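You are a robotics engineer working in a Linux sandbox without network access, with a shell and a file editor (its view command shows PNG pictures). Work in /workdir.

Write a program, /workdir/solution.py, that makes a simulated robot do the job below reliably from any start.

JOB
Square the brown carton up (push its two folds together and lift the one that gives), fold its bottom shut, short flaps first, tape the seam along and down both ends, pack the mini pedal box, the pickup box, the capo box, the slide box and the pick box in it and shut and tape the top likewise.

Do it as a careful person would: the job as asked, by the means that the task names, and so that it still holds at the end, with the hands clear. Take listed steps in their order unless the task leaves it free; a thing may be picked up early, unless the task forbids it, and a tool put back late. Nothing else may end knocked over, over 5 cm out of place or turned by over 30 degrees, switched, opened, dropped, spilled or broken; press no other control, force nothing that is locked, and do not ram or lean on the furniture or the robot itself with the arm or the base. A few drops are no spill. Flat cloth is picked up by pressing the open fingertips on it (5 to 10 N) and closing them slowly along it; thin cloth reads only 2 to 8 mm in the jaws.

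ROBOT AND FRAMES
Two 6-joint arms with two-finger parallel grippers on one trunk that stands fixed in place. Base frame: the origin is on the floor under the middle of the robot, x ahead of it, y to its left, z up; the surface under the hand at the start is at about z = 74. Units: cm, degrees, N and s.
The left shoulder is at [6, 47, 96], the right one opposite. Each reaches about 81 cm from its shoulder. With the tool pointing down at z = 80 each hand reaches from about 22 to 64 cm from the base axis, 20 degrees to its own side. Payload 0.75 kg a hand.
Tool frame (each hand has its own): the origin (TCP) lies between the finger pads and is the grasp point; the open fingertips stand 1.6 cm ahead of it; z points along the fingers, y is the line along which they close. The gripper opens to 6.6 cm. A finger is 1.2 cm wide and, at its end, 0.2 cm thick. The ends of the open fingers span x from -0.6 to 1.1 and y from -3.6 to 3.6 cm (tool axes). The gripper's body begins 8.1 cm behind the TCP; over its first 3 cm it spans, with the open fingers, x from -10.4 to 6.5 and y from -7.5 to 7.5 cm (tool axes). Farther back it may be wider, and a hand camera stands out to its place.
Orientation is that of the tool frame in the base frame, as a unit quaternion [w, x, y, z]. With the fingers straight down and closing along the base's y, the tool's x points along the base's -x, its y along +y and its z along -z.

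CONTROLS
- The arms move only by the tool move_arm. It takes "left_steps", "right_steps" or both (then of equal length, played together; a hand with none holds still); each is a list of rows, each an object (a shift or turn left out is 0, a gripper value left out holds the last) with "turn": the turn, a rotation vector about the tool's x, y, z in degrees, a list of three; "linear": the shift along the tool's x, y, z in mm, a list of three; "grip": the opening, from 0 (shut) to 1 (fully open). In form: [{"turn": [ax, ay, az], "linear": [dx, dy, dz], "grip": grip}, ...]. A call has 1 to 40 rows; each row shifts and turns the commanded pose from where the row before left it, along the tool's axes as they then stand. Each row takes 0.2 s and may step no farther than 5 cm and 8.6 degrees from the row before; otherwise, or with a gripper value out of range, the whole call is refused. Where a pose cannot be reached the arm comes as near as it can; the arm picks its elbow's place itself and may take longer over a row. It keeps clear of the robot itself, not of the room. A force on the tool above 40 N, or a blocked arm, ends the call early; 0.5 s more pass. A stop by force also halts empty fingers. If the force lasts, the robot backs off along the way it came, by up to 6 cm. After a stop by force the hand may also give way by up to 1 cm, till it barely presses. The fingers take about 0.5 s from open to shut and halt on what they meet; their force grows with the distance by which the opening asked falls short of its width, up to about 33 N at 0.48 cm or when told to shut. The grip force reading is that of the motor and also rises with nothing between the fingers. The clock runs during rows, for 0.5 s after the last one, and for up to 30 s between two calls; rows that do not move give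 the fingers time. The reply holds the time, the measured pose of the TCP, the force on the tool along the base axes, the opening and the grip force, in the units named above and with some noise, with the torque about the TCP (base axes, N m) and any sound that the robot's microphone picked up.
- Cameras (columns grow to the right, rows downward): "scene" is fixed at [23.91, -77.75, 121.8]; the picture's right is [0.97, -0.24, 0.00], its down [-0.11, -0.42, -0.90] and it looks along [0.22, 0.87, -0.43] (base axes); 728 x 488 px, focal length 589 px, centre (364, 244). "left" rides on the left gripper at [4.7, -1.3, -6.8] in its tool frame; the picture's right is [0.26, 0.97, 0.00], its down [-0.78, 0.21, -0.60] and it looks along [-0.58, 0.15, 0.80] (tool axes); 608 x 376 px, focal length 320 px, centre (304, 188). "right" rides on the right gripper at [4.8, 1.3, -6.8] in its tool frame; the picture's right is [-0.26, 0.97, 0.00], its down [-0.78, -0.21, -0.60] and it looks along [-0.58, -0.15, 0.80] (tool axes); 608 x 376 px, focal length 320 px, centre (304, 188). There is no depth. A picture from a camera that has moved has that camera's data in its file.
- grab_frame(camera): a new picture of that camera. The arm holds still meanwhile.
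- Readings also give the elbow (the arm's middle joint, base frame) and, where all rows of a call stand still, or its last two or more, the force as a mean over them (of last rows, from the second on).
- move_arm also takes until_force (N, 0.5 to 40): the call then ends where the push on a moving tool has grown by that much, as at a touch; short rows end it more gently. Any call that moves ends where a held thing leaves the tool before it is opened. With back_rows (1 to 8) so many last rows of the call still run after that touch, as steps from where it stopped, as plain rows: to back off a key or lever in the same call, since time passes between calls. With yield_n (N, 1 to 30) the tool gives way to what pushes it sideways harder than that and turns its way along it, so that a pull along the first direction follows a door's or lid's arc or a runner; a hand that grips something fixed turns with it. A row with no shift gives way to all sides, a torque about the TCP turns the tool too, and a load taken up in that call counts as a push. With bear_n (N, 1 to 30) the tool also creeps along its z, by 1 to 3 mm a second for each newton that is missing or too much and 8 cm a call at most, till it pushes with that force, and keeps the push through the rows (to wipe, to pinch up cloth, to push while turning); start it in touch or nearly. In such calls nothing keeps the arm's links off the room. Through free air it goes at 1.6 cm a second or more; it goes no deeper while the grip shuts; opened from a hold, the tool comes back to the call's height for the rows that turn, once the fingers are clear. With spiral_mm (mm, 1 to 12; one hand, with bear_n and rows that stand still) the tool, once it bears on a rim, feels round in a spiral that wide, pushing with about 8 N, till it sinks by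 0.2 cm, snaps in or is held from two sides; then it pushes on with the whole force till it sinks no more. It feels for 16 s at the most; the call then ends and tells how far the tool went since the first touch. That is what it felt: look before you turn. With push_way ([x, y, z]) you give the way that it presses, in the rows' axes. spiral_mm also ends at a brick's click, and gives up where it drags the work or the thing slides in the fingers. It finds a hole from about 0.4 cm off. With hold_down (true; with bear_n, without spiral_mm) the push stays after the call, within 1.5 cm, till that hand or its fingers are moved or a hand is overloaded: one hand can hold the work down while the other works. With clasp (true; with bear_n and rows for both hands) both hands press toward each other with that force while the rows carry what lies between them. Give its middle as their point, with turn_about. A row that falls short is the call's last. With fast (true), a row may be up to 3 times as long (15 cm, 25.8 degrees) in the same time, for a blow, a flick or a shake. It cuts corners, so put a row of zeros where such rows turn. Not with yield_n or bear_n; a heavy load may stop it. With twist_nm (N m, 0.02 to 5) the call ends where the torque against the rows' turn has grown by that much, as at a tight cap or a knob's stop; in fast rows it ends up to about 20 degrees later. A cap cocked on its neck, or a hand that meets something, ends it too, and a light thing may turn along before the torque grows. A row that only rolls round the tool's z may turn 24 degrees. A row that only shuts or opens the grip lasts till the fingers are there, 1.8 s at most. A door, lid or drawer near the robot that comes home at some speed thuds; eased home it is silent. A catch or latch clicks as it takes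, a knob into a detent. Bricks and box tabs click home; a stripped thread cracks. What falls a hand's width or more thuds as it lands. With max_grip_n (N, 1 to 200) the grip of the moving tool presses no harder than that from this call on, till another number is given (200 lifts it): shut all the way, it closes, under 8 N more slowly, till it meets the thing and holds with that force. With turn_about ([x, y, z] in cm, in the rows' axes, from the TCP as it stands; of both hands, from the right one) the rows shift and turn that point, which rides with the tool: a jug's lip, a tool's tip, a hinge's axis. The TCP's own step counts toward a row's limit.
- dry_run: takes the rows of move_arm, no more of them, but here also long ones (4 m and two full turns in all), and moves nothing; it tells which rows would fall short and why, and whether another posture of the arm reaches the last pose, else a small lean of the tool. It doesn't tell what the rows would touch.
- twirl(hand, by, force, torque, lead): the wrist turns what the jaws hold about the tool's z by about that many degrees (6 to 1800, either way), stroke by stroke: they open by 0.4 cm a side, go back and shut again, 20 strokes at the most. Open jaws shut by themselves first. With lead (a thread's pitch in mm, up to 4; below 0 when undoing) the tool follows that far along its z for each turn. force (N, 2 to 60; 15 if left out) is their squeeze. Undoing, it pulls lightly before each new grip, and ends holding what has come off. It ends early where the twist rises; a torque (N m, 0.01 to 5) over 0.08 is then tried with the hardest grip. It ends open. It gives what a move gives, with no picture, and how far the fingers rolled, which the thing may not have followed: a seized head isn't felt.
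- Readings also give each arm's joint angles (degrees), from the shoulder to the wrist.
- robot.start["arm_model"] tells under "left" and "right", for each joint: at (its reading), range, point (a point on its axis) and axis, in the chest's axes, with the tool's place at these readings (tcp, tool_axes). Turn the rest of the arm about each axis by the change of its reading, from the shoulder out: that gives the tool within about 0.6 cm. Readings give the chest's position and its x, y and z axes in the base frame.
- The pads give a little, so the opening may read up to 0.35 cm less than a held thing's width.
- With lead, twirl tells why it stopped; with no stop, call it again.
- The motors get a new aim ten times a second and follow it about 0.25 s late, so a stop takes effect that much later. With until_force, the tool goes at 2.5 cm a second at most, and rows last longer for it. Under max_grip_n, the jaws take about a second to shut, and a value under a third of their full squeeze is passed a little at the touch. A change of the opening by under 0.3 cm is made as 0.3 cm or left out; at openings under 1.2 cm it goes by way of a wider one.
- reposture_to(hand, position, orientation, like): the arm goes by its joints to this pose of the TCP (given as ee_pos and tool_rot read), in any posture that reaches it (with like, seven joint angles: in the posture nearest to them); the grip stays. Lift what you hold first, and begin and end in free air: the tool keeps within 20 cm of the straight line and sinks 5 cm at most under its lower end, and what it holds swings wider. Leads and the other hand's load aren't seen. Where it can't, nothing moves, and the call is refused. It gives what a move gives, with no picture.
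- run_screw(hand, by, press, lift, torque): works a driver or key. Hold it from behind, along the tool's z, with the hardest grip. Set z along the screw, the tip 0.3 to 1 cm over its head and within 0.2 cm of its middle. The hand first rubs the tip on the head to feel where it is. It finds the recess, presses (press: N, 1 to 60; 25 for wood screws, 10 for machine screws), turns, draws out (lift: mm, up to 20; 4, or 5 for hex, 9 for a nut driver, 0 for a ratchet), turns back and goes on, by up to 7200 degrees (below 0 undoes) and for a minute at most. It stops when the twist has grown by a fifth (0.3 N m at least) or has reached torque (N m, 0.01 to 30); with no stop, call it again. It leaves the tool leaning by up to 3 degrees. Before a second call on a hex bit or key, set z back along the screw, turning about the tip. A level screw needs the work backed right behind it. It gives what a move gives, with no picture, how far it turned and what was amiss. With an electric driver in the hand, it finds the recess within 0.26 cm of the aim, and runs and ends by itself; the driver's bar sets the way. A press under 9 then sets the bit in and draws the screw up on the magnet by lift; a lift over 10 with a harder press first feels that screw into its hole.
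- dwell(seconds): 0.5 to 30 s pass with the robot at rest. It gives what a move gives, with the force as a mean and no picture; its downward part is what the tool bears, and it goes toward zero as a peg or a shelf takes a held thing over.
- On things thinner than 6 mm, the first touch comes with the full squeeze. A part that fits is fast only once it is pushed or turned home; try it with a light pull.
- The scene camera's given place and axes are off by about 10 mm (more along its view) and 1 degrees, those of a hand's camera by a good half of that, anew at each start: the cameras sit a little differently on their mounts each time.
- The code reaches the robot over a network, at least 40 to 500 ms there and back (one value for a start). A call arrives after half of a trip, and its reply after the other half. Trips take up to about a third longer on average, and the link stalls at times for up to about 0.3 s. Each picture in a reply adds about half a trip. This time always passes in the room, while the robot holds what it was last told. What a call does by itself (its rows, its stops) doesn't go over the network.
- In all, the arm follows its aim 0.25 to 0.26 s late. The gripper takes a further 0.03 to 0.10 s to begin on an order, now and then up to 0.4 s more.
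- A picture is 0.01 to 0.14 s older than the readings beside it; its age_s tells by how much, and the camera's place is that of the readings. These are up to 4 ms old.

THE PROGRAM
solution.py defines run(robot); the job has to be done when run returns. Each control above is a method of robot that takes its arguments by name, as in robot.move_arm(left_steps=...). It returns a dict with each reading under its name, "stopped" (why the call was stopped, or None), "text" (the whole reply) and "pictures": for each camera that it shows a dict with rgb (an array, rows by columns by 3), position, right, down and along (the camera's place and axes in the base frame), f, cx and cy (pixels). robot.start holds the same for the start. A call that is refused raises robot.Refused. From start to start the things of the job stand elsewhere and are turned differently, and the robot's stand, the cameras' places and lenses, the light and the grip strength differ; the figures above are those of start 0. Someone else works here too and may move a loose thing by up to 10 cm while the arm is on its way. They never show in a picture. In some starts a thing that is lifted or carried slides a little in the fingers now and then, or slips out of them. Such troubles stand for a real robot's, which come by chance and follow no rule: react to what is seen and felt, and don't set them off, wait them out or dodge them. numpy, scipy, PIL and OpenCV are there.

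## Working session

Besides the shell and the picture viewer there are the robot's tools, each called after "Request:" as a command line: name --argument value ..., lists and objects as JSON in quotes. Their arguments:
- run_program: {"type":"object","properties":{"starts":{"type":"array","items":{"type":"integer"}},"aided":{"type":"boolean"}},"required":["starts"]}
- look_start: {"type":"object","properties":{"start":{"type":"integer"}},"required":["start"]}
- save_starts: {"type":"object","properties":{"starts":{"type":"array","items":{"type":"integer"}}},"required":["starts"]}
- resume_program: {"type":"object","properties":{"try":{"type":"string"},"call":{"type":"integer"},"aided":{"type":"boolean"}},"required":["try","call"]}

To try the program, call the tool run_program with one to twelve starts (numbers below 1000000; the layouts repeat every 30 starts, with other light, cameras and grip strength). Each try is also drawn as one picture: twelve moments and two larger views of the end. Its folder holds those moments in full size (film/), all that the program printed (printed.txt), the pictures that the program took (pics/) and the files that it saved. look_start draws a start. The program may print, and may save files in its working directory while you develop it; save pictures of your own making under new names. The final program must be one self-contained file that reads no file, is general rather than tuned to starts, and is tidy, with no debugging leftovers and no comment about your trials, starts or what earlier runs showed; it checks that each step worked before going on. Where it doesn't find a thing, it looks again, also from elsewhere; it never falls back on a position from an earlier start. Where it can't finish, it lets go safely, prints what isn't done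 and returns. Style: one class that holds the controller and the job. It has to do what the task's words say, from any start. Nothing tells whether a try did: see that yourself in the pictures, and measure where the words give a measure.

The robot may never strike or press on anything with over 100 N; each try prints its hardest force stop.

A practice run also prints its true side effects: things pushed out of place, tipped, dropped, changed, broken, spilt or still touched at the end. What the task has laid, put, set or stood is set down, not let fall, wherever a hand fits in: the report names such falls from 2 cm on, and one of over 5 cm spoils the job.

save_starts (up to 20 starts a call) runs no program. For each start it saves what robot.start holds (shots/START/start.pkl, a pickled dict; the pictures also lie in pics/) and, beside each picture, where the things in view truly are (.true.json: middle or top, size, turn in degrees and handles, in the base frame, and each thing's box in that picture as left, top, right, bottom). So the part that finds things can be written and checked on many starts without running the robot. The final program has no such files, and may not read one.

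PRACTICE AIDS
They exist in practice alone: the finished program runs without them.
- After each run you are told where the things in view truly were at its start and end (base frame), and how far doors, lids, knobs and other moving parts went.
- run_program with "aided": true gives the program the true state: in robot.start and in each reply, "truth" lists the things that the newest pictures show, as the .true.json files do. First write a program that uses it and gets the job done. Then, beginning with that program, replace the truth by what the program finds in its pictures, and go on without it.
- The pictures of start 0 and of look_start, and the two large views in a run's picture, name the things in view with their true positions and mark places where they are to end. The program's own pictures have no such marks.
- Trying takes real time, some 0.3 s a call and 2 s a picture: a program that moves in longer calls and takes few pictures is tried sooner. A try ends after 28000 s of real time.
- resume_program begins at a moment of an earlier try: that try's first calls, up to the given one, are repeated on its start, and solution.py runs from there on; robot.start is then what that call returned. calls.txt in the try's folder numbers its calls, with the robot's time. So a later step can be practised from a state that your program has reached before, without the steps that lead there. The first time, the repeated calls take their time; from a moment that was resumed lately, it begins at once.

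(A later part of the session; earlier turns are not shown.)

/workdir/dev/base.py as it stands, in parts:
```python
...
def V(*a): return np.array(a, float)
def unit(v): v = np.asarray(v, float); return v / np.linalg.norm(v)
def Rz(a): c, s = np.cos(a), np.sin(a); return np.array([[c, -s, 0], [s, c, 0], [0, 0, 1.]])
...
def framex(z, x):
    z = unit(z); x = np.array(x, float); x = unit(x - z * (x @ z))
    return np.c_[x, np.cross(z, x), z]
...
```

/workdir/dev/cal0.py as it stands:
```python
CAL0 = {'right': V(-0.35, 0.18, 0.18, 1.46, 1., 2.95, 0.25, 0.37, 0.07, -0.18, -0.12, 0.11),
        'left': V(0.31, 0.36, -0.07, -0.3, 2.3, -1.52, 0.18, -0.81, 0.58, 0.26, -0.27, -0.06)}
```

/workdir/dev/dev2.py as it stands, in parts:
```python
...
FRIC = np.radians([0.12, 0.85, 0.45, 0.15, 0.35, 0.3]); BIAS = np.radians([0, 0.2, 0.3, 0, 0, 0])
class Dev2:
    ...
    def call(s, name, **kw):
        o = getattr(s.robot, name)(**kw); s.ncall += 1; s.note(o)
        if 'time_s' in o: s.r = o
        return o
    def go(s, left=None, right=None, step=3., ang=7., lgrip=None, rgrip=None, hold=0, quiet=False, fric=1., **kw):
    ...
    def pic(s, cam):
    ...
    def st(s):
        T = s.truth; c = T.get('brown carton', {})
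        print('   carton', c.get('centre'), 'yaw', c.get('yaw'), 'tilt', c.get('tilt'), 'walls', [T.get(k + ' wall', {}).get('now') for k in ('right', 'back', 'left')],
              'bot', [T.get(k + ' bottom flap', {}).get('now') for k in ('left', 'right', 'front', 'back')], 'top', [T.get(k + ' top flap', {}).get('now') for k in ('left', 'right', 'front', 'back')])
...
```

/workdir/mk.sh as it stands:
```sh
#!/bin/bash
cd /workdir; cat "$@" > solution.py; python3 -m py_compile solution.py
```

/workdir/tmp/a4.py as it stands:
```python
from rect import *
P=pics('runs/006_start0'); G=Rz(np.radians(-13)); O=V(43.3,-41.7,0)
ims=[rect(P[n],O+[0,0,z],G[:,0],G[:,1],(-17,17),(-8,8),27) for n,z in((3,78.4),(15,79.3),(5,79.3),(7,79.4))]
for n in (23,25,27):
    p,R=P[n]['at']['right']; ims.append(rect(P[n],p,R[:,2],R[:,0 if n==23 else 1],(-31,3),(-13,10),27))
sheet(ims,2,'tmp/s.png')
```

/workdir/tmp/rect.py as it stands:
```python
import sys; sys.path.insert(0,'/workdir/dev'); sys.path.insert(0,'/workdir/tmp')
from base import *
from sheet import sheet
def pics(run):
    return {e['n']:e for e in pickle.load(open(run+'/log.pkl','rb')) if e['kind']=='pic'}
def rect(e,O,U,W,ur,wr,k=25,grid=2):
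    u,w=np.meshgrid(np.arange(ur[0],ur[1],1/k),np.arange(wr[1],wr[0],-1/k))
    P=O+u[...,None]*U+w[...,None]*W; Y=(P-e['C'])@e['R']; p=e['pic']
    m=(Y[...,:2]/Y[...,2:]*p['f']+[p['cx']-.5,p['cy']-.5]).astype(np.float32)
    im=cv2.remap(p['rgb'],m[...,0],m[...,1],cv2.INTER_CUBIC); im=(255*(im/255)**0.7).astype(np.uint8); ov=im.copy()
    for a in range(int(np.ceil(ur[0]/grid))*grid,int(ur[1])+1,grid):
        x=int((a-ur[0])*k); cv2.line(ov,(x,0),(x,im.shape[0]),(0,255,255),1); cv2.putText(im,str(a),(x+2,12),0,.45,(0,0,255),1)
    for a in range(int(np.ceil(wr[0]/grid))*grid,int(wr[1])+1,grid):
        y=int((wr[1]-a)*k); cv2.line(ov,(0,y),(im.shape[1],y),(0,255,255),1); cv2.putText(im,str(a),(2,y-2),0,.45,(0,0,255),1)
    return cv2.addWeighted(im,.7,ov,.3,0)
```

View /workdir/tmp/s.png

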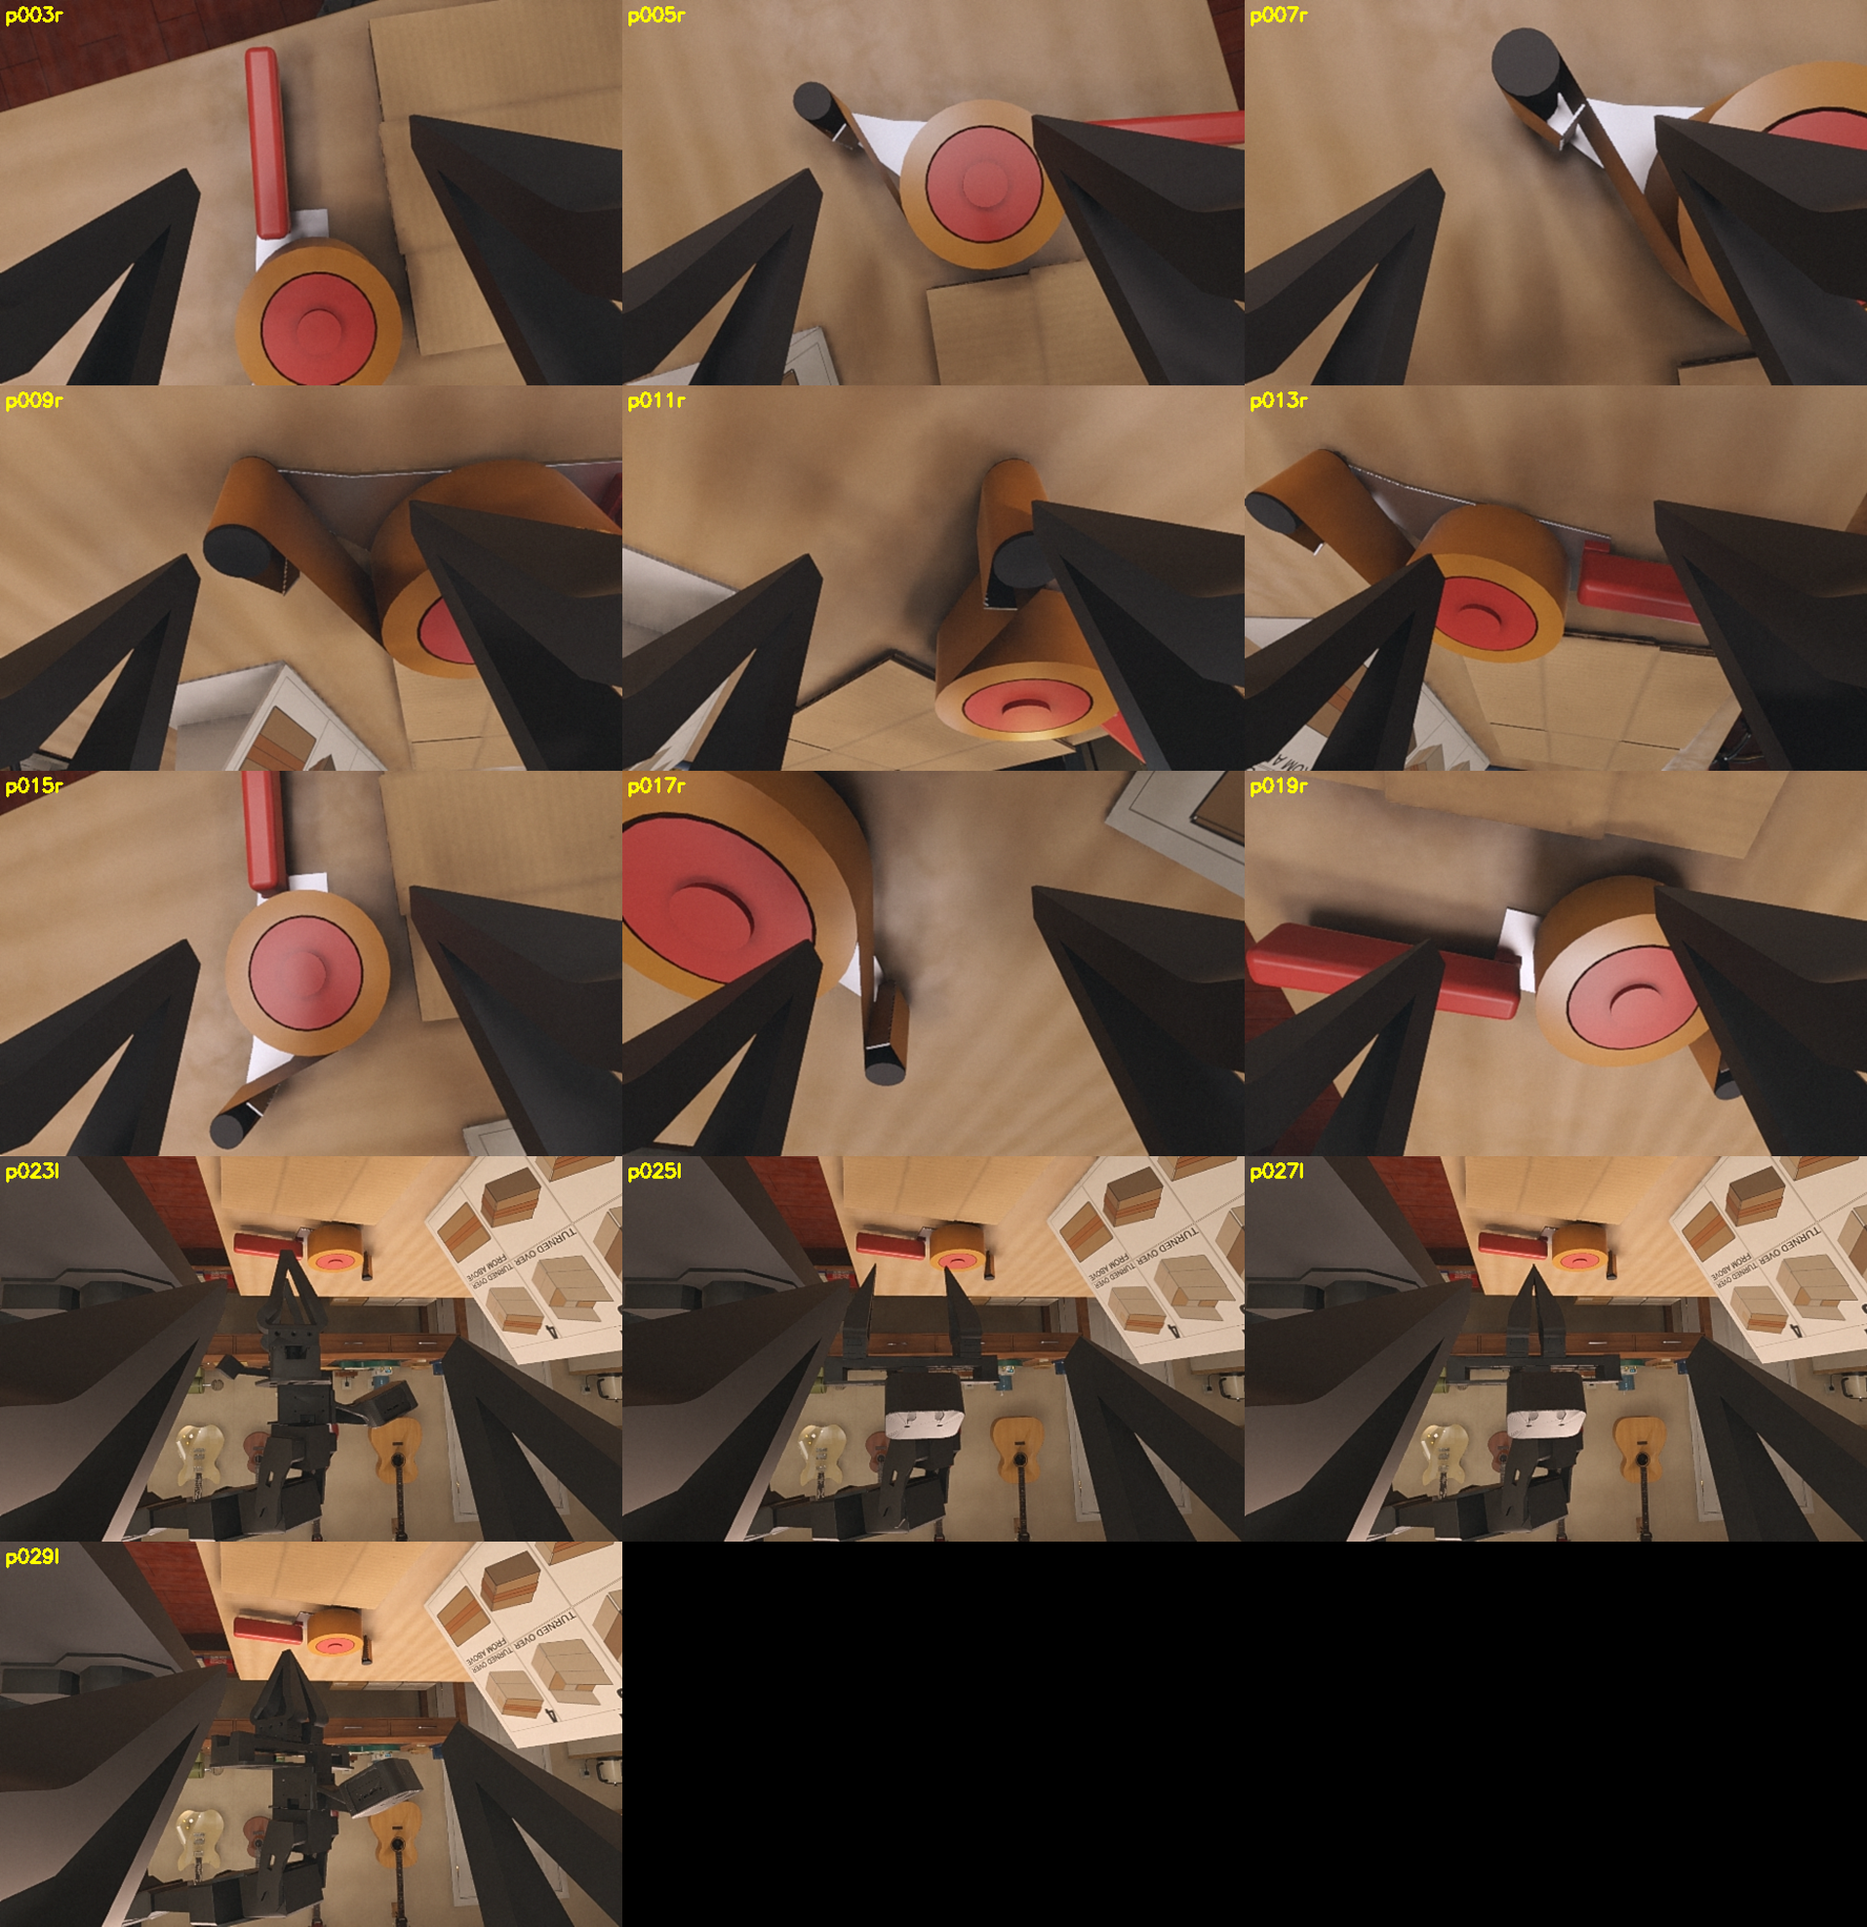

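```bash
cd /workdir; rm tmp/s.png; python3 tmp/a4.py
```

```text
(no output)
```

View /workdir/tmp/s.png

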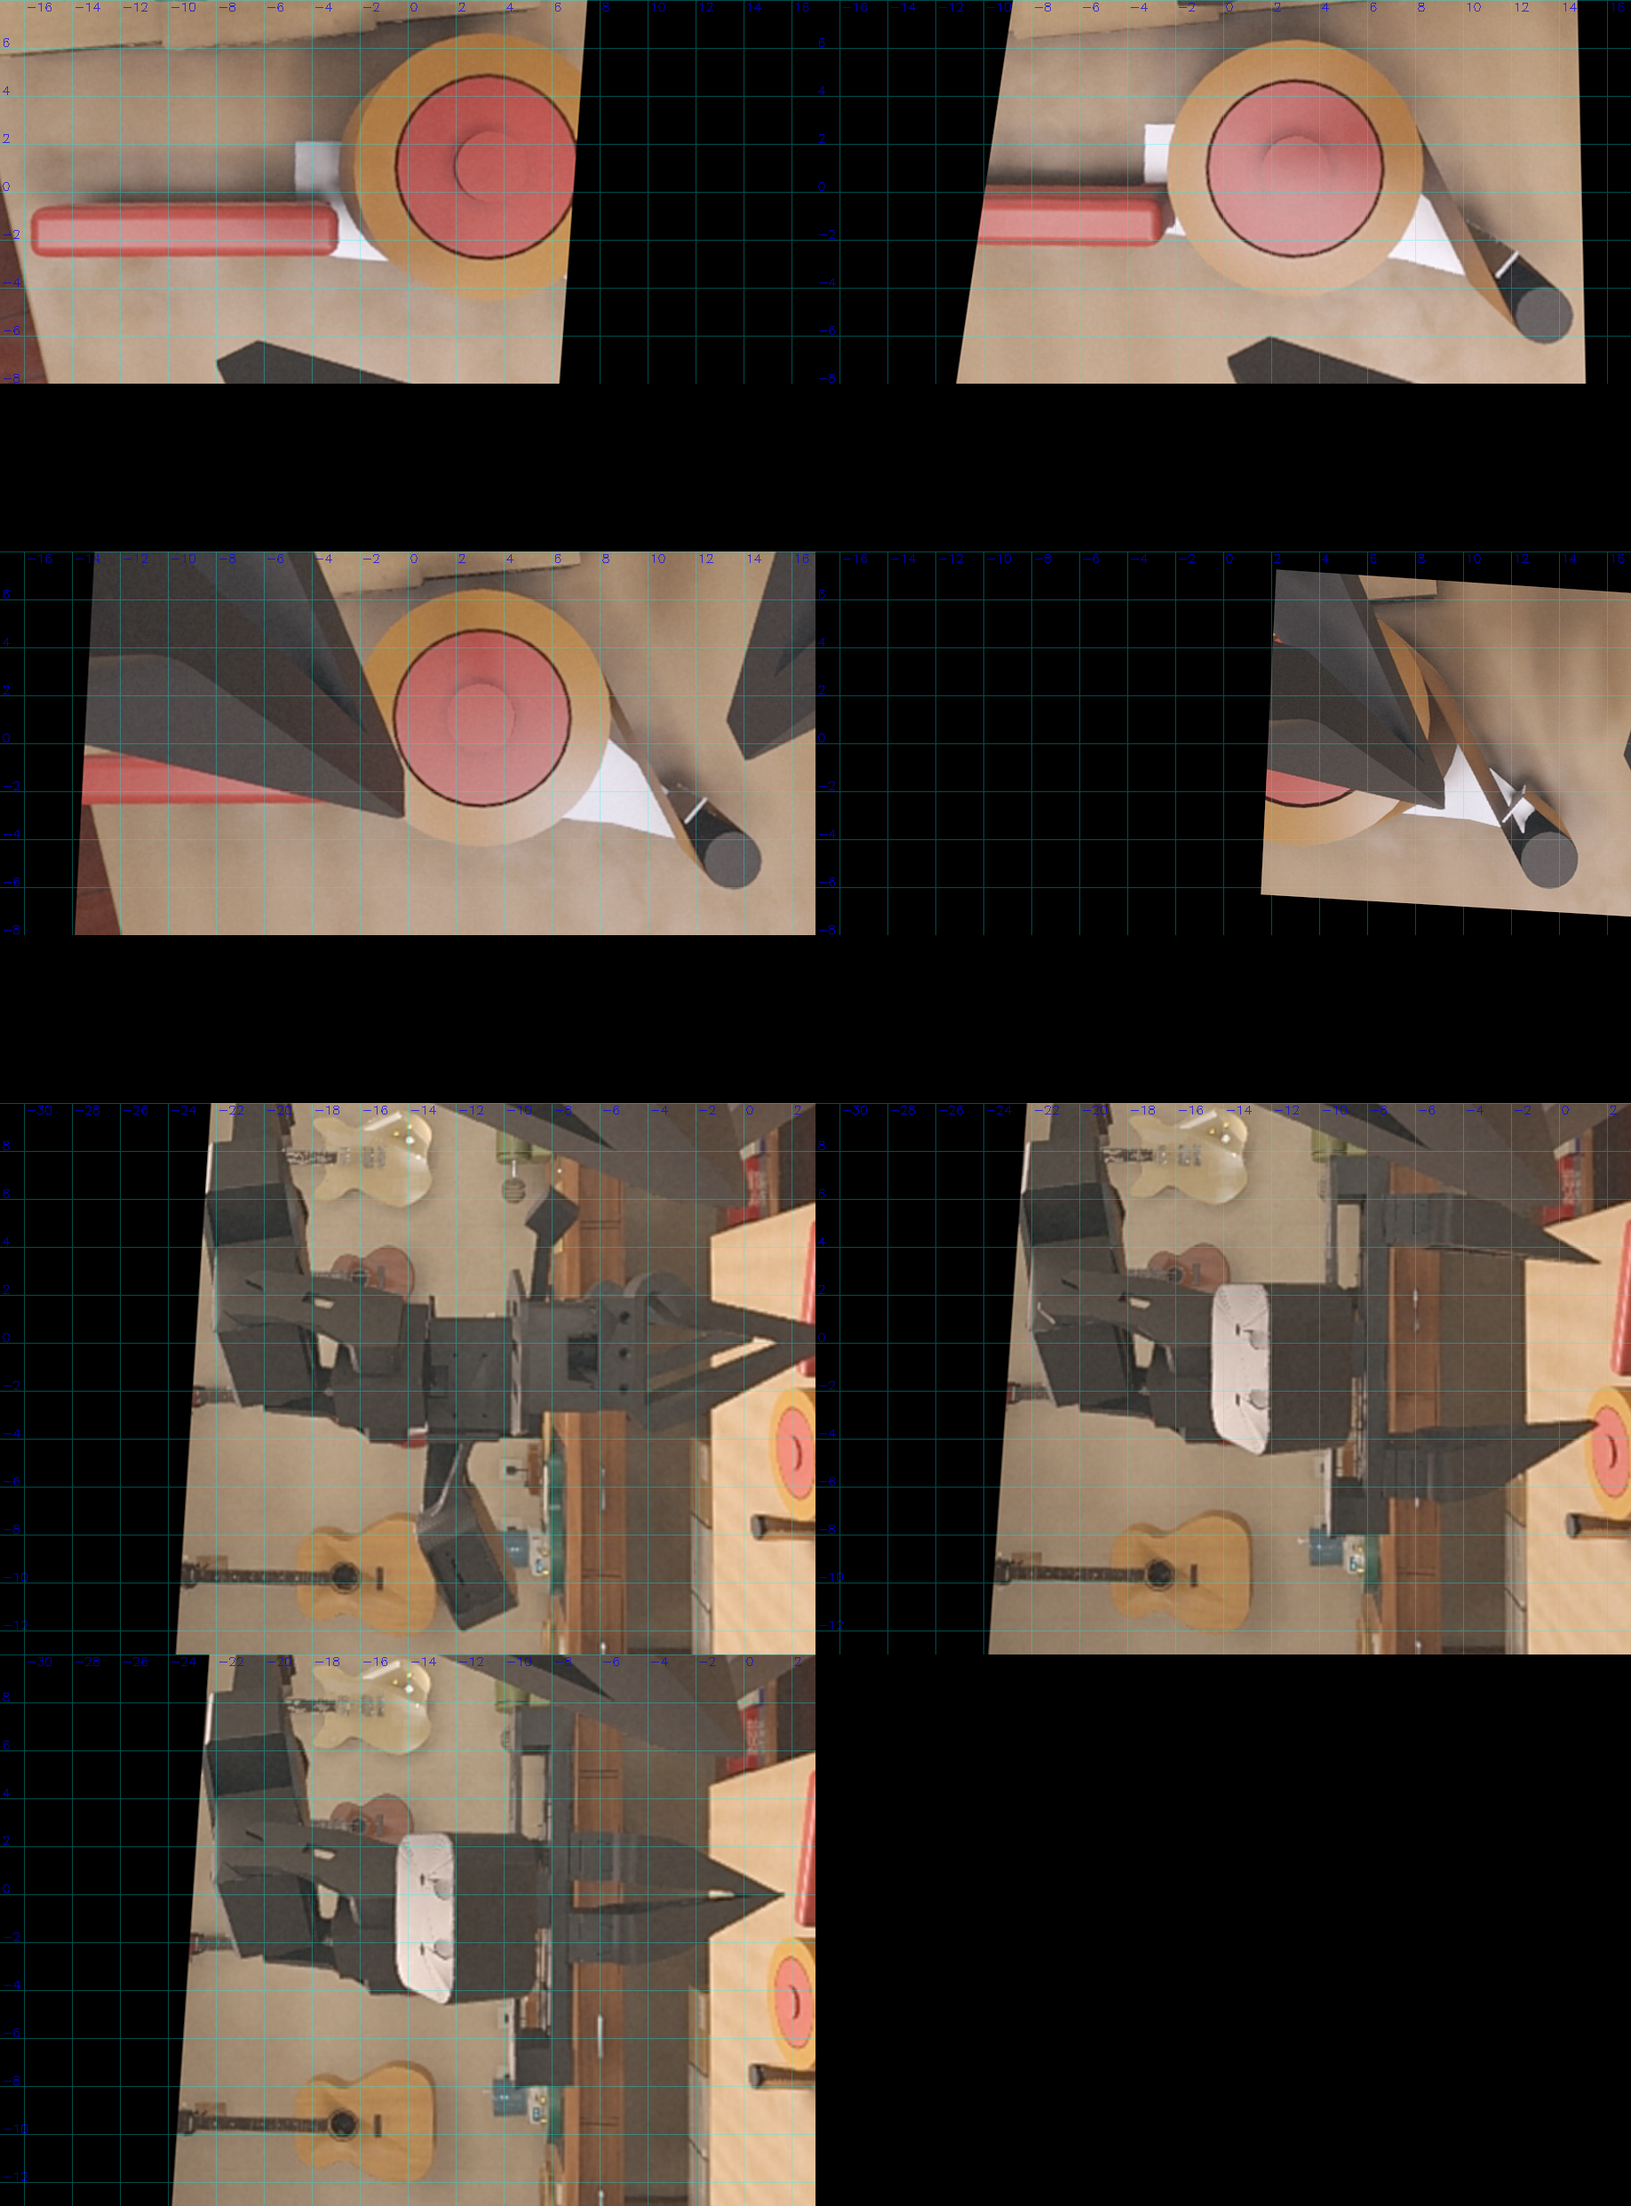

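```bash
cd /workdir
cat > dev/e3.py <<'E'
UP = V(0,0,1)
def tipped(p, R): return (np.array(p,float) - R @ V(0.25,0,1.6), R)
def lean(dirn, deg):
    a = np.radians(deg); z = unit(dirn)*np.sin(a) - UP*np.cos(a)
    return framex(z, -unit(dirn)*np.cos(a) - UP*np.sin(a))
def exp(d):
    G = Rz(np.radians(-98)); u, v = G[:,0], G[:,1]; O = V(43.8,-6.6,74)
    RL, RR = lean(u, 35), lean(-u, 20)
    d.go(left=tipped(O-u*13+UP*8, RL), right=tipped(O+u*28.5+UP*10, RR), lgrip=0.7, rgrip=0.7)
    d.go(left=tipped(O-u*12.5+UP*0.5, RL), right=tipped(O+u*28.5+UP*0.4, RR), step=1.5); d.pic('right'); d.pic('left'); d.st()
    L = tipped(O-u*11.2+UP*0.5, RL)
    d.go(left=L, right=tipped(O+u*26.9+UP*0.4, RR), step=.5); d.pic('scene'); d.st()
    def fold(a, r=15.8): a=np.radians(a); return O+u*(11+r*np.cos(a))+UP*(0.0+r*np.sin(a))
    last=2
    for a in (10, 25, 50, 75, 90):
        d.go(right=[tipped(fold(b), lean(-u, 20+b*0.4)) for b in np.linspace(last,a,5)[1:]], step=1); d.pic('scene'); d.st(); last=a
    d.pic('right'); d.pic('left')
    d.go(right=[tipped(fold(b,16.5), lean(-u, 56)) for b in (80,70,60,50)], step=1); d.pic('scene'); d.st()
    d.call('dwell', seconds=5); d.pic('scene'); d.st()
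E
./mk.sh dev/base.py dev/cal0.py dev/dev2.py dev/e3.py
cat > last.sh <<'E'
#!/bin/bash
# usage: last.sh cols scale glob...   -> sheet of last run's pictures
cd /workdir; R=$(ls -d runs/* | tail -1); c=$1; s=$2; shift 2; F=""; for g in "$@"; do F="$F $(ls $R/$g)"; done; rm -f tmp/s.png; python3 tmp/v.py $c $s $F
E
chmod +x last.sh
```

```text
(no output)
```

Request:
run_program --starts '[0]' --aided true

```text
start 0: the program ran to its end; ended at 32 s after 22 calls; force stops 0; side effects: order carton back is still touched; order carton left is still touched; picture: runs/007_start0/film.png
truly, at the start (base frame, cm): brown carton middle [43.8, -6.6, 74.2], turned -98.0 degrees; mini pedal box middle [48.1, 26.8, 76.6], turned -7.0 degrees; brown carton inside top [39.4, -6.0, 82.3], turned -98.0 degrees; pickup box middle [62.0, 25.0, 76.0], turned -7.0 degrees; capo box middle [44.0, 18.0, 75.6], turned -9.0 degrees; slide box middle [54.7, 16.7, 76.0], turned -9.0 degrees; pick box middle [64.4, 15.5, 75.4], turned -6.0 degrees; brown carton front bottom flap middle [34.8, -5.3, 74.2], turned to 0.0 degrees (shut 90.0, open 0.0); brown carton left bottom flap middle [35.6, -2.4, 74.8], turned to 0.0 degrees (shut 90.0, open 0.0); brown carton back bottom flap middle [32.5, -21.2, 75.1], turned to 0.0 degrees (shut 90.0, open 0.0); brown carton left wall middle [44.2, -3.7, 74.8], turned to 2.0 degrees (shut 90.0, open 0.0); brown carton back wall middle [41.5, -22.5, 75.1], turned to 178.0 degrees (shut 90.0, open 0.0); brown carton right bottom flap middle [32.4, -24.2, 74.5], turned to -0.0 degrees (shut 90.0, open 0.0); brown carton right wall middle [41.1, -25.5, 74.5], turned to 2.0 degrees (shut 90.0, open 0.0); brown carton left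 top flap middle [52.9, -4.9, 74.8], turned to 0.0 degrees (shut 90.0, open 0.0); brown carton front top flap middle [52.9, -8.0, 74.2], turned to 0.0 degrees (shut 90.0, open 0.0)
truly, at the end (base frame, cm): brown carton middle [44.3, -7.0, 74.2], turned -99.0 degrees; capo box middle [44.0, 18.0, 75.6], turned -9.0 degrees; brown carton left wall middle [45.2, -1.2, 80.5], turned to 48.8 degrees (shut 90.0, open 0.0); brown carton right wall middle [41.9, -23.2, 80.3], turned to 48.7 degrees (shut 90.0, open 0.0); brown carton left top flap middle [53.9, -2.5, 80.5], turned to 0.0 degrees (shut 90.0, open 0.0); brown carton left bottom flap middle [36.6, 0.1, 80.5], turned to 0.0 degrees (shut 90.0, open 0.0); brown carton back wall middle [42.8, -17.4, 86.6], turned to 131.3 degrees (shut 90.0, open 0.0); brown carton right top flap middle [50.6, -24.5, 80.2], turned to -0.0 degrees (shut 90.0, open 0.0); brown carton right bottom flap middle [33.3, -21.9, 80.2], turned to -0.0 degrees (shut 90.0, open 0.0); brown carton front top flap middle [53.4, -8.3, 74.2], turned to 0.0 degrees (shut 90.0, open 0.0); brown carton back top flap middle [51.8, -18.7, 86.6], turned to 0.0 degrees (shut 90.0, open 0.0); brown carton back bottom flap middle [33.7, -16.0, 86.6], turned to 0.0 degrees (shut 90.0, open 0.0); brown carton front bottom flap middle [35.3, -5.6, 74.2], turned to 0.0 degrees (shut 90.0, open 0.0); blue order tray middle [54.7, 21.3, 74.6], turned -97.0 degrees; red tape gun middle [44.1, -42.9, 76.9], turned -16.0 degrees; carton leaflet middle [71.6, -13.4, 87.3], turned -90.0 degrees
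truly, parts that move: brown carton front bottom flap turns from 90 (shut) to 0 (open) degrees: 0 at the start, 0 to 0 on the way, 0 at the end; brown carton left bottom flap turns from 90 (shut) to 0 (open) degrees: 0 at the start, 0 to 0 on the way, 0 at the end; brown carton back bottom flap turns from 90 (shut) to 0 (open) degrees: 0 at the start, 0 to 0 on the way, 0 at the end; brown carton left wall turns from 90 (shut) to 0 (open) degrees: 2 at the start, 2 to 83.6 on the way, 48.8 at the end; brown carton back wall turns from 90 (shut) to 0 (open) degrees: 178 at the start, 96.4 to 178 on the way, 131.3 at the end; brown carton right bottom flap turns from 90 (shut) to 0 (open) degrees: -0 at the start, -0 to -0 on the way, -0 at the end; brown carton right wall turns from 90 (shut) to 0 (open) degrees: 2 at the start, 2 to 83.6 on the way, 48.7 at the end; brown carton left top flap turns from 90 (shut) to 0 (open) degrees: 0 at the start, 0 to 0 on the way, 0 at the end
r [ 0.1 -0.1  0. ] rot [ 0.2 -0.1 -0.3] F [-12   8   3] w 4.61 q [-35  41  78 -40  49  89]
#1 r [ 39.8 -35.1  85.6] err [-0.   0.3  0.1] rot [ 0.7 -0.1  0.2] F [0 0 3] w 4.61 q [  9  10 122  27  44 -96]
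#2 l [45.6  6.5 76. ] err [ 0.2 -0.1  0. ] rot [-0.2 -0.1 -0.4] F [-10   8   5] w 4.61 q [-36  50  77 -46  43  96]
#2 r [ 39.8 -35.1  76. ] err [0.2 0.4 0.5] rot [ 0.7 -0.6  0.5] F [-5  0 12] w 4.56 q [   9   24  124   40   30 -112]
   carton [43.8, -6.6, 74.2] yaw -98.0 tilt 0 walls [2.0, 178.0, 2.0] bot [0.0, -0.0, 0.0, 0.0] top [0.0, -0.0, 0.0, 0.0]
#5 l [45.5  5.2 76. ] err [0.4 0.2 0. ] rot [-0.2 -0.4 -0. ] F [-12  12   7] w 4.62 q [-36  51  75 -45  43  94]
#5 r [ 40.  -33.5  76. ] err [ 0.3 -0.   0.1] rot [ 0.9 -0.6 -0.4] F [-9 -9  6] w 4.61 q [  11   25  123   40   29 -110]
   carton [44.1, -6.2, 74.2] yaw -99.0 tilt 0 walls [2.0, 178.0, 2.0] bot [0.0, -0.0, 0.0, 0.0] top [0.0, -0.0, 0.0, 0.0]
#7 r [ 40.  -33.3  78.3] err [-0.2 -0.1 -0.2] rot [0.2 0.5 0.4] F [ 6 -3 -8] w 4.61 q [  10   22  124   43   33 -113]
   carton [44.2, -6.1, 74.8] yaw -98.0 tilt 3 walls [2.0, 178.0, 2.0] bot [0.0, -0.0, 0.0, 0.0] top [0.0, -0.0, 0.0, 0.0]
#9 r [ 40.2 -32.3  82.2] err [-0.  -0.6 -0.2] rot [-0.   0.1  0.4] F [ 3 -9 -5] w 4.61 q [   8   17  124   46   40 -116]
   carton [44.7, -5.8, 75.9] yaw -98.0 tilt 9 walls [2.0, 178.0, 2.0] bot [0.0, -0.0, 0.0, 0.0] top [0.0, -0.0, 0.0, 0.0]
#11 r [ 40.7 -28.4  87.5] err [ 0.4 -0.4  0.4] rot [ 0.3 -1.   0.2] F [-4 -4 -4] w 4.61 q [  10   12  122   55   46 -117]
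   carton [44.8, -6.0, 74.6] yaw -98.0 tilt 2 walls [45.6, 134.4, 45.6] bot [0.0, -0.0, 0.0, 0.0] top [0.0, -0.0, 0.0, 0.0]
#13 r [ 41.6 -22.6  90.5] err [ 0.1 -0.1  0.4] rot [ 0.6 -0.3  0.1] F [-9 -5  2] w 4.61 q [  15   13  119   68   48 -120]
   carton [44.4, -6.8, 74.2] yaw -98.0 tilt 0 walls [76.1, 103.9, 76.2] bot [0.0, -0.0, 0.0, 0.0] top [0.0, -0.0, 0.0, 0.0]
#15 r [ 42.1 -18.7  90.9] err [ 0.7 -1.3  0.3] rot [-0.2 -0.8 -0.7] F [-14 -24   9] w 4.63 q [  18   16  117   77   48 -125]
   carton [45.4, -6.1, 74.2] yaw -99.0 tilt 0 walls [83.6, 96.4, 83.6] bot [0.0, -0.0, 0.0, 0.0] top [0.0, -0.0, 0.0, 0.0]
#19 r [ 40.6 -29.2  87.7] err [0.  0.2 0.3] rot [ 1.  -0.2  0.2] F [3 1 4] w 4.61 q [   3   17  126   75   57 -139]
   carton [44.4, -7.0, 74.2] yaw -98.0 tilt 0 walls [49.3, 130.7, 49.3] bot [0.0, -0.0, 0.0, 0.0] top [0.0, -0.0, 0.0, 0.0]
   carton [44.3, -7.0, 74.2] yaw -99.0 tilt 0 walls [48.8, 131.2, 48.8] bot [0.0, -0.0, 0.0, 0.0] top [0.0, -0.0, 0.0, 0.0]
```

```bash
cd /workdir; ./last.sh 4 0.6 'p0*.png'
```

```text
(no output)
```

View /workdir/tmp/s.png

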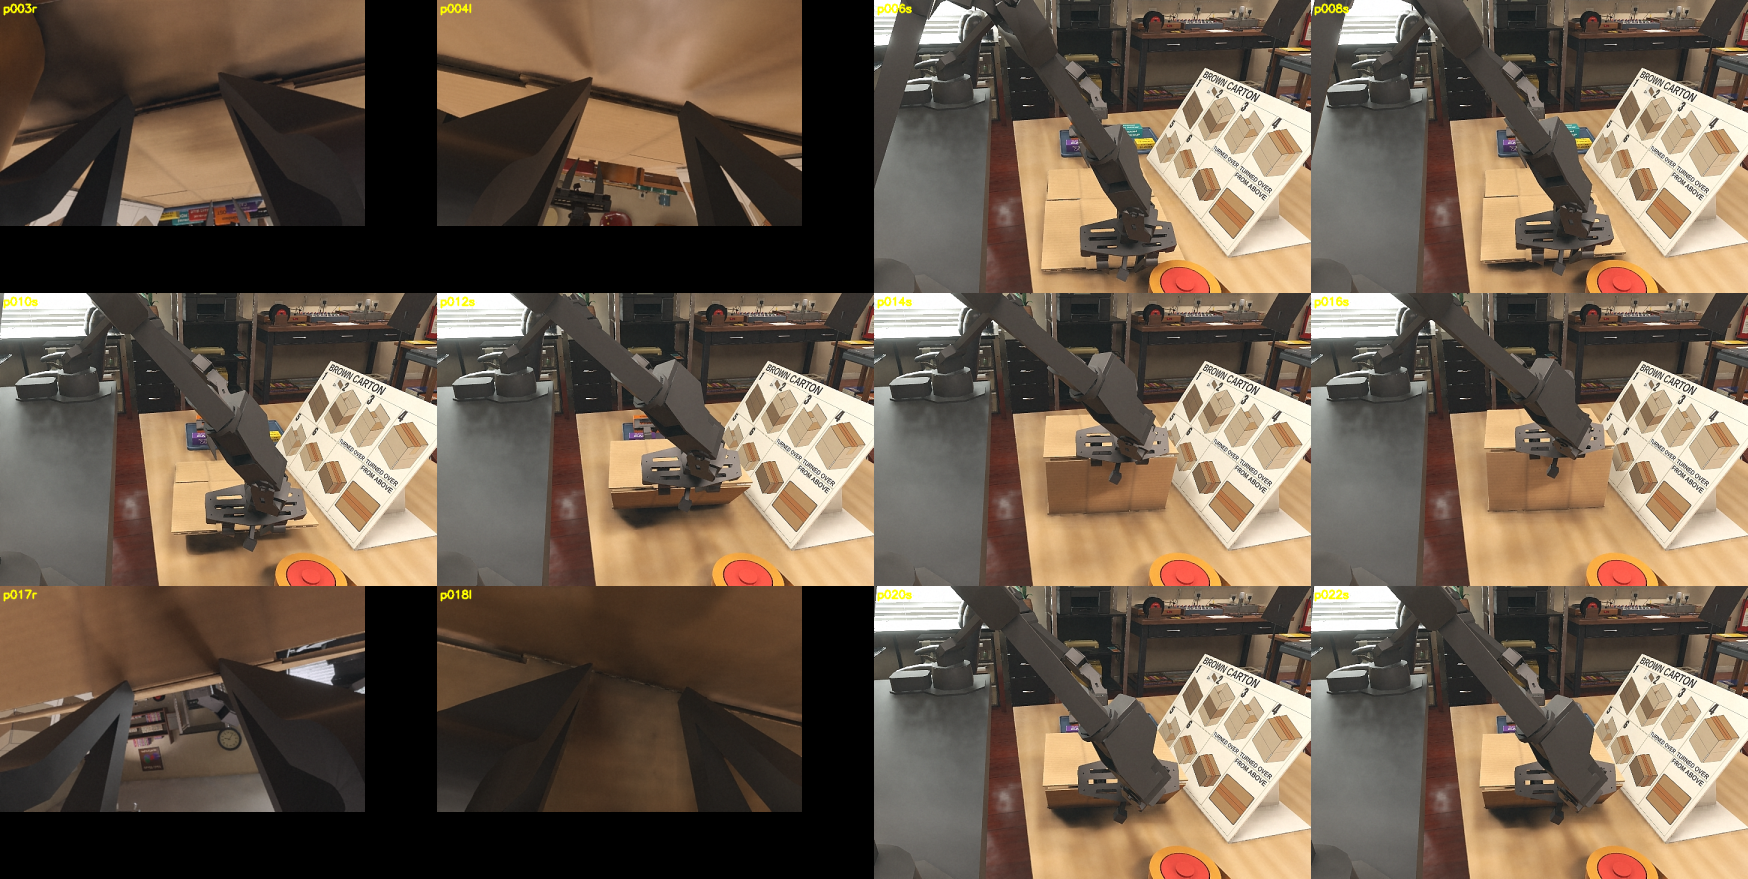

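```bash
cd /workdir; cat > dev/h.py <<'E'
UP = V(0,0,1)
def tipped(p, R): return (np.array(p,float) - R @ V(0.25,0,1.6), R)
def lean(dirn, deg):
    a = np.radians(deg); z = unit(dirn)*np.sin(a) - UP*np.cos(a)
    return framex(z, -unit(dirn)*np.cos(a) - UP*np.sin(a))
def show(d, cam='scene'): d.pic(cam); d.st()
E
cat > dev/e4.py <<'E'
def exp(d):
    G = Rz(np.radians(-98)); u, v = G[:,0], G[:,1]; O = V(43.8,-6.6,74)
    RL = lean(u, 35)
    def fold(a, r=15.8): a=np.radians(a); return O+u*(11+r*np.cos(a))+UP*(0.0+r*np.sin(a))
    d.go(left=tipped(O-u*13+UP*2, RL)); show(d)
    d.go(left=tipped(O-u*24+UP*16, RL)); show(d)
    last=75
    for a in (90, 105, 120, 135):
        d.go(right=[tipped(fold(b,15), lean(-u, 50)) for b in np.linspace(last,a,5)[1:]], step=1); show(d); last=a
    d.go(right=[tipped(fold(b,15+(135-b)*.1), lean(-u, 50)) for b in (125,115,105,95,80)], step=1); show(d)
    d.go(right=tipped(fold(60,26), lean(-u, 50))); show(d)
    d.call('dwell', seconds=10); show(d)
E
./mk.sh dev/base.py dev/cal0.py dev/dev2.py dev/h.py dev/e4.py
```

```text
(no output)
```

Request:
resume_program --try "007_start0" --call 13 --aided true

```text
start 0: the program ran to its end; ended at 49 s after 18 calls; force stops 0; side effects: none; picture: runs/008_start0/film.png
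truly, at the start (base frame, cm): brown carton middle [43.8, -6.6, 74.2], turned -98.0 degrees; mini pedal box middle [48.1, 26.8, 76.6], turned -7.0 degrees; brown carton inside top [39.4, -6.0, 82.3], turned -98.0 degrees; pickup box middle [62.0, 25.0, 76.0], turned -7.0 degrees; capo box middle [44.0, 18.0, 75.6], turned -9.0 degrees; slide box middle [54.7, 16.7, 76.0], turned -9.0 degrees; pick box middle [64.4, 15.5, 75.4], turned -6.0 degrees; brown carton front bottom flap middle [34.8, -5.3, 74.2], turned to 0.0 degrees (shut 90.0, open 0.0); brown carton left bottom flap middle [35.6, -2.4, 74.8], turned to 0.0 degrees (shut 90.0, open 0.0); brown carton back bottom flap middle [32.5, -21.2, 75.1], turned to 0.0 degrees (shut 90.0, open 0.0); brown carton left wall middle [44.2, -3.7, 74.8], turned to 2.0 degrees (shut 90.0, open 0.0); brown carton back wall middle [41.5, -22.5, 75.1], turned to 178.0 degrees (shut 90.0, open 0.0); brown carton right bottom flap middle [32.4, -24.2, 74.5], turned to -0.0 degrees (shut 90.0, open 0.0); brown carton right wall middle [41.1, -25.5, 74.5], turned to 2.0 degrees (shut 90.0, open 0.0); brown carton left top flap middle [52.9, -4.9, 74.8], turned to 0.0 degrees (shut 90.0, open 0.0); brown carton front top flap middle [52.9, -8.0, 74.2], turned to 0.0 degrees (shut 90.0, open 0.0)
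truly, at the end (base frame, cm): brown carton middle [45.0, -2.2, 74.2], turned -99.0 degrees; mini pedal box middle [48.1, 26.8, 76.6], turned -7.0 degrees; brown carton inside top [40.6, -1.5, 82.3], turned -99.0 degrees; pickup box middle [62.0, 25.0, 76.0], turned -7.0 degrees; capo box middle [44.0, 18.0, 75.6], turned -9.0 degrees; slide box middle [54.7, 16.7, 76.0], turned -9.0 degrees; pick box middle [64.4, 15.5, 75.4], turned -6.0 degrees; blue order tray middle [54.7, 21.3, 74.6], turned -97.0 degrees; brown carton left wall middle [45.5, 1.3, 77.3], turned to 19.8 degrees (shut 90.0, open 0.0); brown carton back wall middle [42.7, -17.1, 80.0], turned to 160.2 degrees (shut 90.0, open 0.0); brown carton left bottom flap middle [36.9, 2.6, 77.3], turned to 0.0 degrees (shut 90.0, open 0.0); brown carton left top flap middle [54.2, 0.0, 77.3], turned to 0.0 degrees (shut 90.0, open 0.0); brown carton right wall middle [42.2, -20.6, 76.9], turned to 19.8 degrees (shut 90.0, open 0.0); red tape gun middle [44.1, -42.9, 76.9], turned -16.0 degrees; brown carton back bottom flap middle [33.7, -15.7, 80.0], turned to 0.0 degrees (shut 90.0, open 0.0); brown carton back top flap middle [51.8, -18.4, 80.0], turned to 0.0 degrees (shut 90.0, open 0.0)
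truly, parts that move: brown carton front bottom flap turns from 90 (shut) to 0 (open) degrees: 0 at the start, 0 to 0 on the way, 0 at the end; brown carton left bottom flap turns from 90 (shut) to 0 (open) degrees: 0 at the start, 0 to 0 on the way, 0 at the end; brown carton back bottom flap turns from 90 (shut) to 0 (open) degrees: 0 at the start, 0 to 0 on the way, 0 at the end; brown carton left wall turns from 90 (shut) to 0 (open) degrees: 2 at the start, 2 to 76 on the way, 19.8 at the end; brown carton back wall turns from 90 (shut) to 0 (open) degrees: 178 at the start, 104 to 178 on the way, 160.2 at the end; brown carton right bottom flap turns from 90 (shut) to 0 (open) degrees: -0 at the start, -0 to -0 on the way, -0 at the end; brown carton right wall turns from 90 (shut) to 0 (open) degrees: 2 at the start, 2 to 76 on the way, 19.8 at the end; brown carton left top flap turns from 90 (shut) to 0 (open) degrees: 0 at the start, 0 to 0 on the way, 0 at the end
resumed from /workdir/runs/007_start0/states.pkl 13
#14 l [45.7  7.  77.5] err [-0.1  0.1 -0.8] rot [ 0.7  0.6 -0.4] F [11 -8 -6] w 4.61 q [-35  49  78 -45  44  95]
   carton [44.6, -4.9, 74.5] yaw -98.0 tilt 2 walls [68.0, 112.0, 68.0] bot [0.0, -0.0, 0.0, 0.0] top [0.0, -0.0, 0.0, 0.0]
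#16 l [47.2 17.9 91.5] err [-0.1 -0.1 -0.7] rot [ 0.5  1.1 -0.1] F [ 0 -1 -6] w 4.61 q [-23  28  86 -38  61  94]
   carton [45.0, -2.2, 74.2] yaw -99.0 tilt 0 walls [19.8, 160.2, 19.8] bot [0.0, -0.0, 0.0, 0.0] top [0.0, -0.0, 0.0, 0.0]
#18 r [ 42.1 -18.5  90.2] err [0.1 0.1 0.3] rot [ 0.4 -0.2  0.1] F [-8 -4  2] w 4.61 q [  22   16  115   70   44 -116]
   carton [45.0, -2.2, 74.2] yaw -99.0 tilt 0 walls [19.8, 160.2, 19.8] bot [0.0, -0.0, 0.0, 0.0] top [0.0, -0.0, 0.0, 0.0]
#20 r [ 42.7 -14.7  89.7] err [0.2 0.  0.3] rot [ 0.6 -0.2 -0.2] F [-8 -6  3] w 4.61 q [  27   20  110   71   41 -113]
   carton [45.0, -2.2, 74.2] yaw -99.0 tilt 0 walls [19.8, 160.2, 19.8] bot [0.0, -0.0, 0.0, 0.0] top [0.0, -0.0, 0.0, 0.0]
#22 r [ 43.2 -11.1  88.2] err [0.1 0.  0.4] rot [ 0.4 -0.1 -0.2] F [-8 -8  3] w 4.61 q [  31   24  106   73   38 -112]
   carton [45.0, -2.2, 74.2] yaw -99.0 tilt 0 walls [19.8, 160.2, 19.8] bot [0.0, -0.0, 0.0, 0.0] top [0.0, -0.0, 0.0, 0.0]
#24 r [43.6 -8.  85.8] err [0.2 0.1 0.4] rot [ 0.4 -0.4 -0.1] F [-8 -7  4] w 4.61 q [  34   30  101   76   35 -113]
   carton [45.0, -2.2, 74.2] yaw -99.0 tilt 0 walls [19.8, 160.2, 19.8] bot [0.0, -0.0, 0.0, 0.0] top [0.0, -0.0, 0.0, 0.0]
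#26 r [ 41.6 -22.1  95.4] err [-0.   0.1  0.1] rot [0.6 0.2 0.3] F [10  4 -4] w 4.61 q [  16    8  116   62   51 -108]
   carton [45.0, -2.2, 74.2] yaw -99.0 tilt 0 walls [19.8, 160.2, 19.8] bot [0.0, -0.0, 0.0, 0.0] top [0.0, -0.0, 0.0, 0.0]
#28 r [ 40.3 -31.4  97.7] err [-0.1  0.1  0. ] rot [ 0.9 -0.2  0.5] F [12  2 -2] w 4.61 q [   1    1  120   56   64 -114]
   carton [45.0, -2.2, 74.2] yaw -99.0 tilt 0 walls [19.8, 160.2, 19.8] bot [0.0, -0.0, 0.0, 0.0] top [0.0, -0.0, 0.0, 0.0]
   carton [45.0, -2.2, 74.2] yaw -99.0 tilt 0 walls [19.8, 160.2, 19.8] bot [0.0, -0.0, 0.0, 0.0] top [0.0, -0.0, 0.0, 0.0]
```

```bash
cd /workdir; ./last.sh 4 0.5 'p0*.png'
```

```text
(no output)
```

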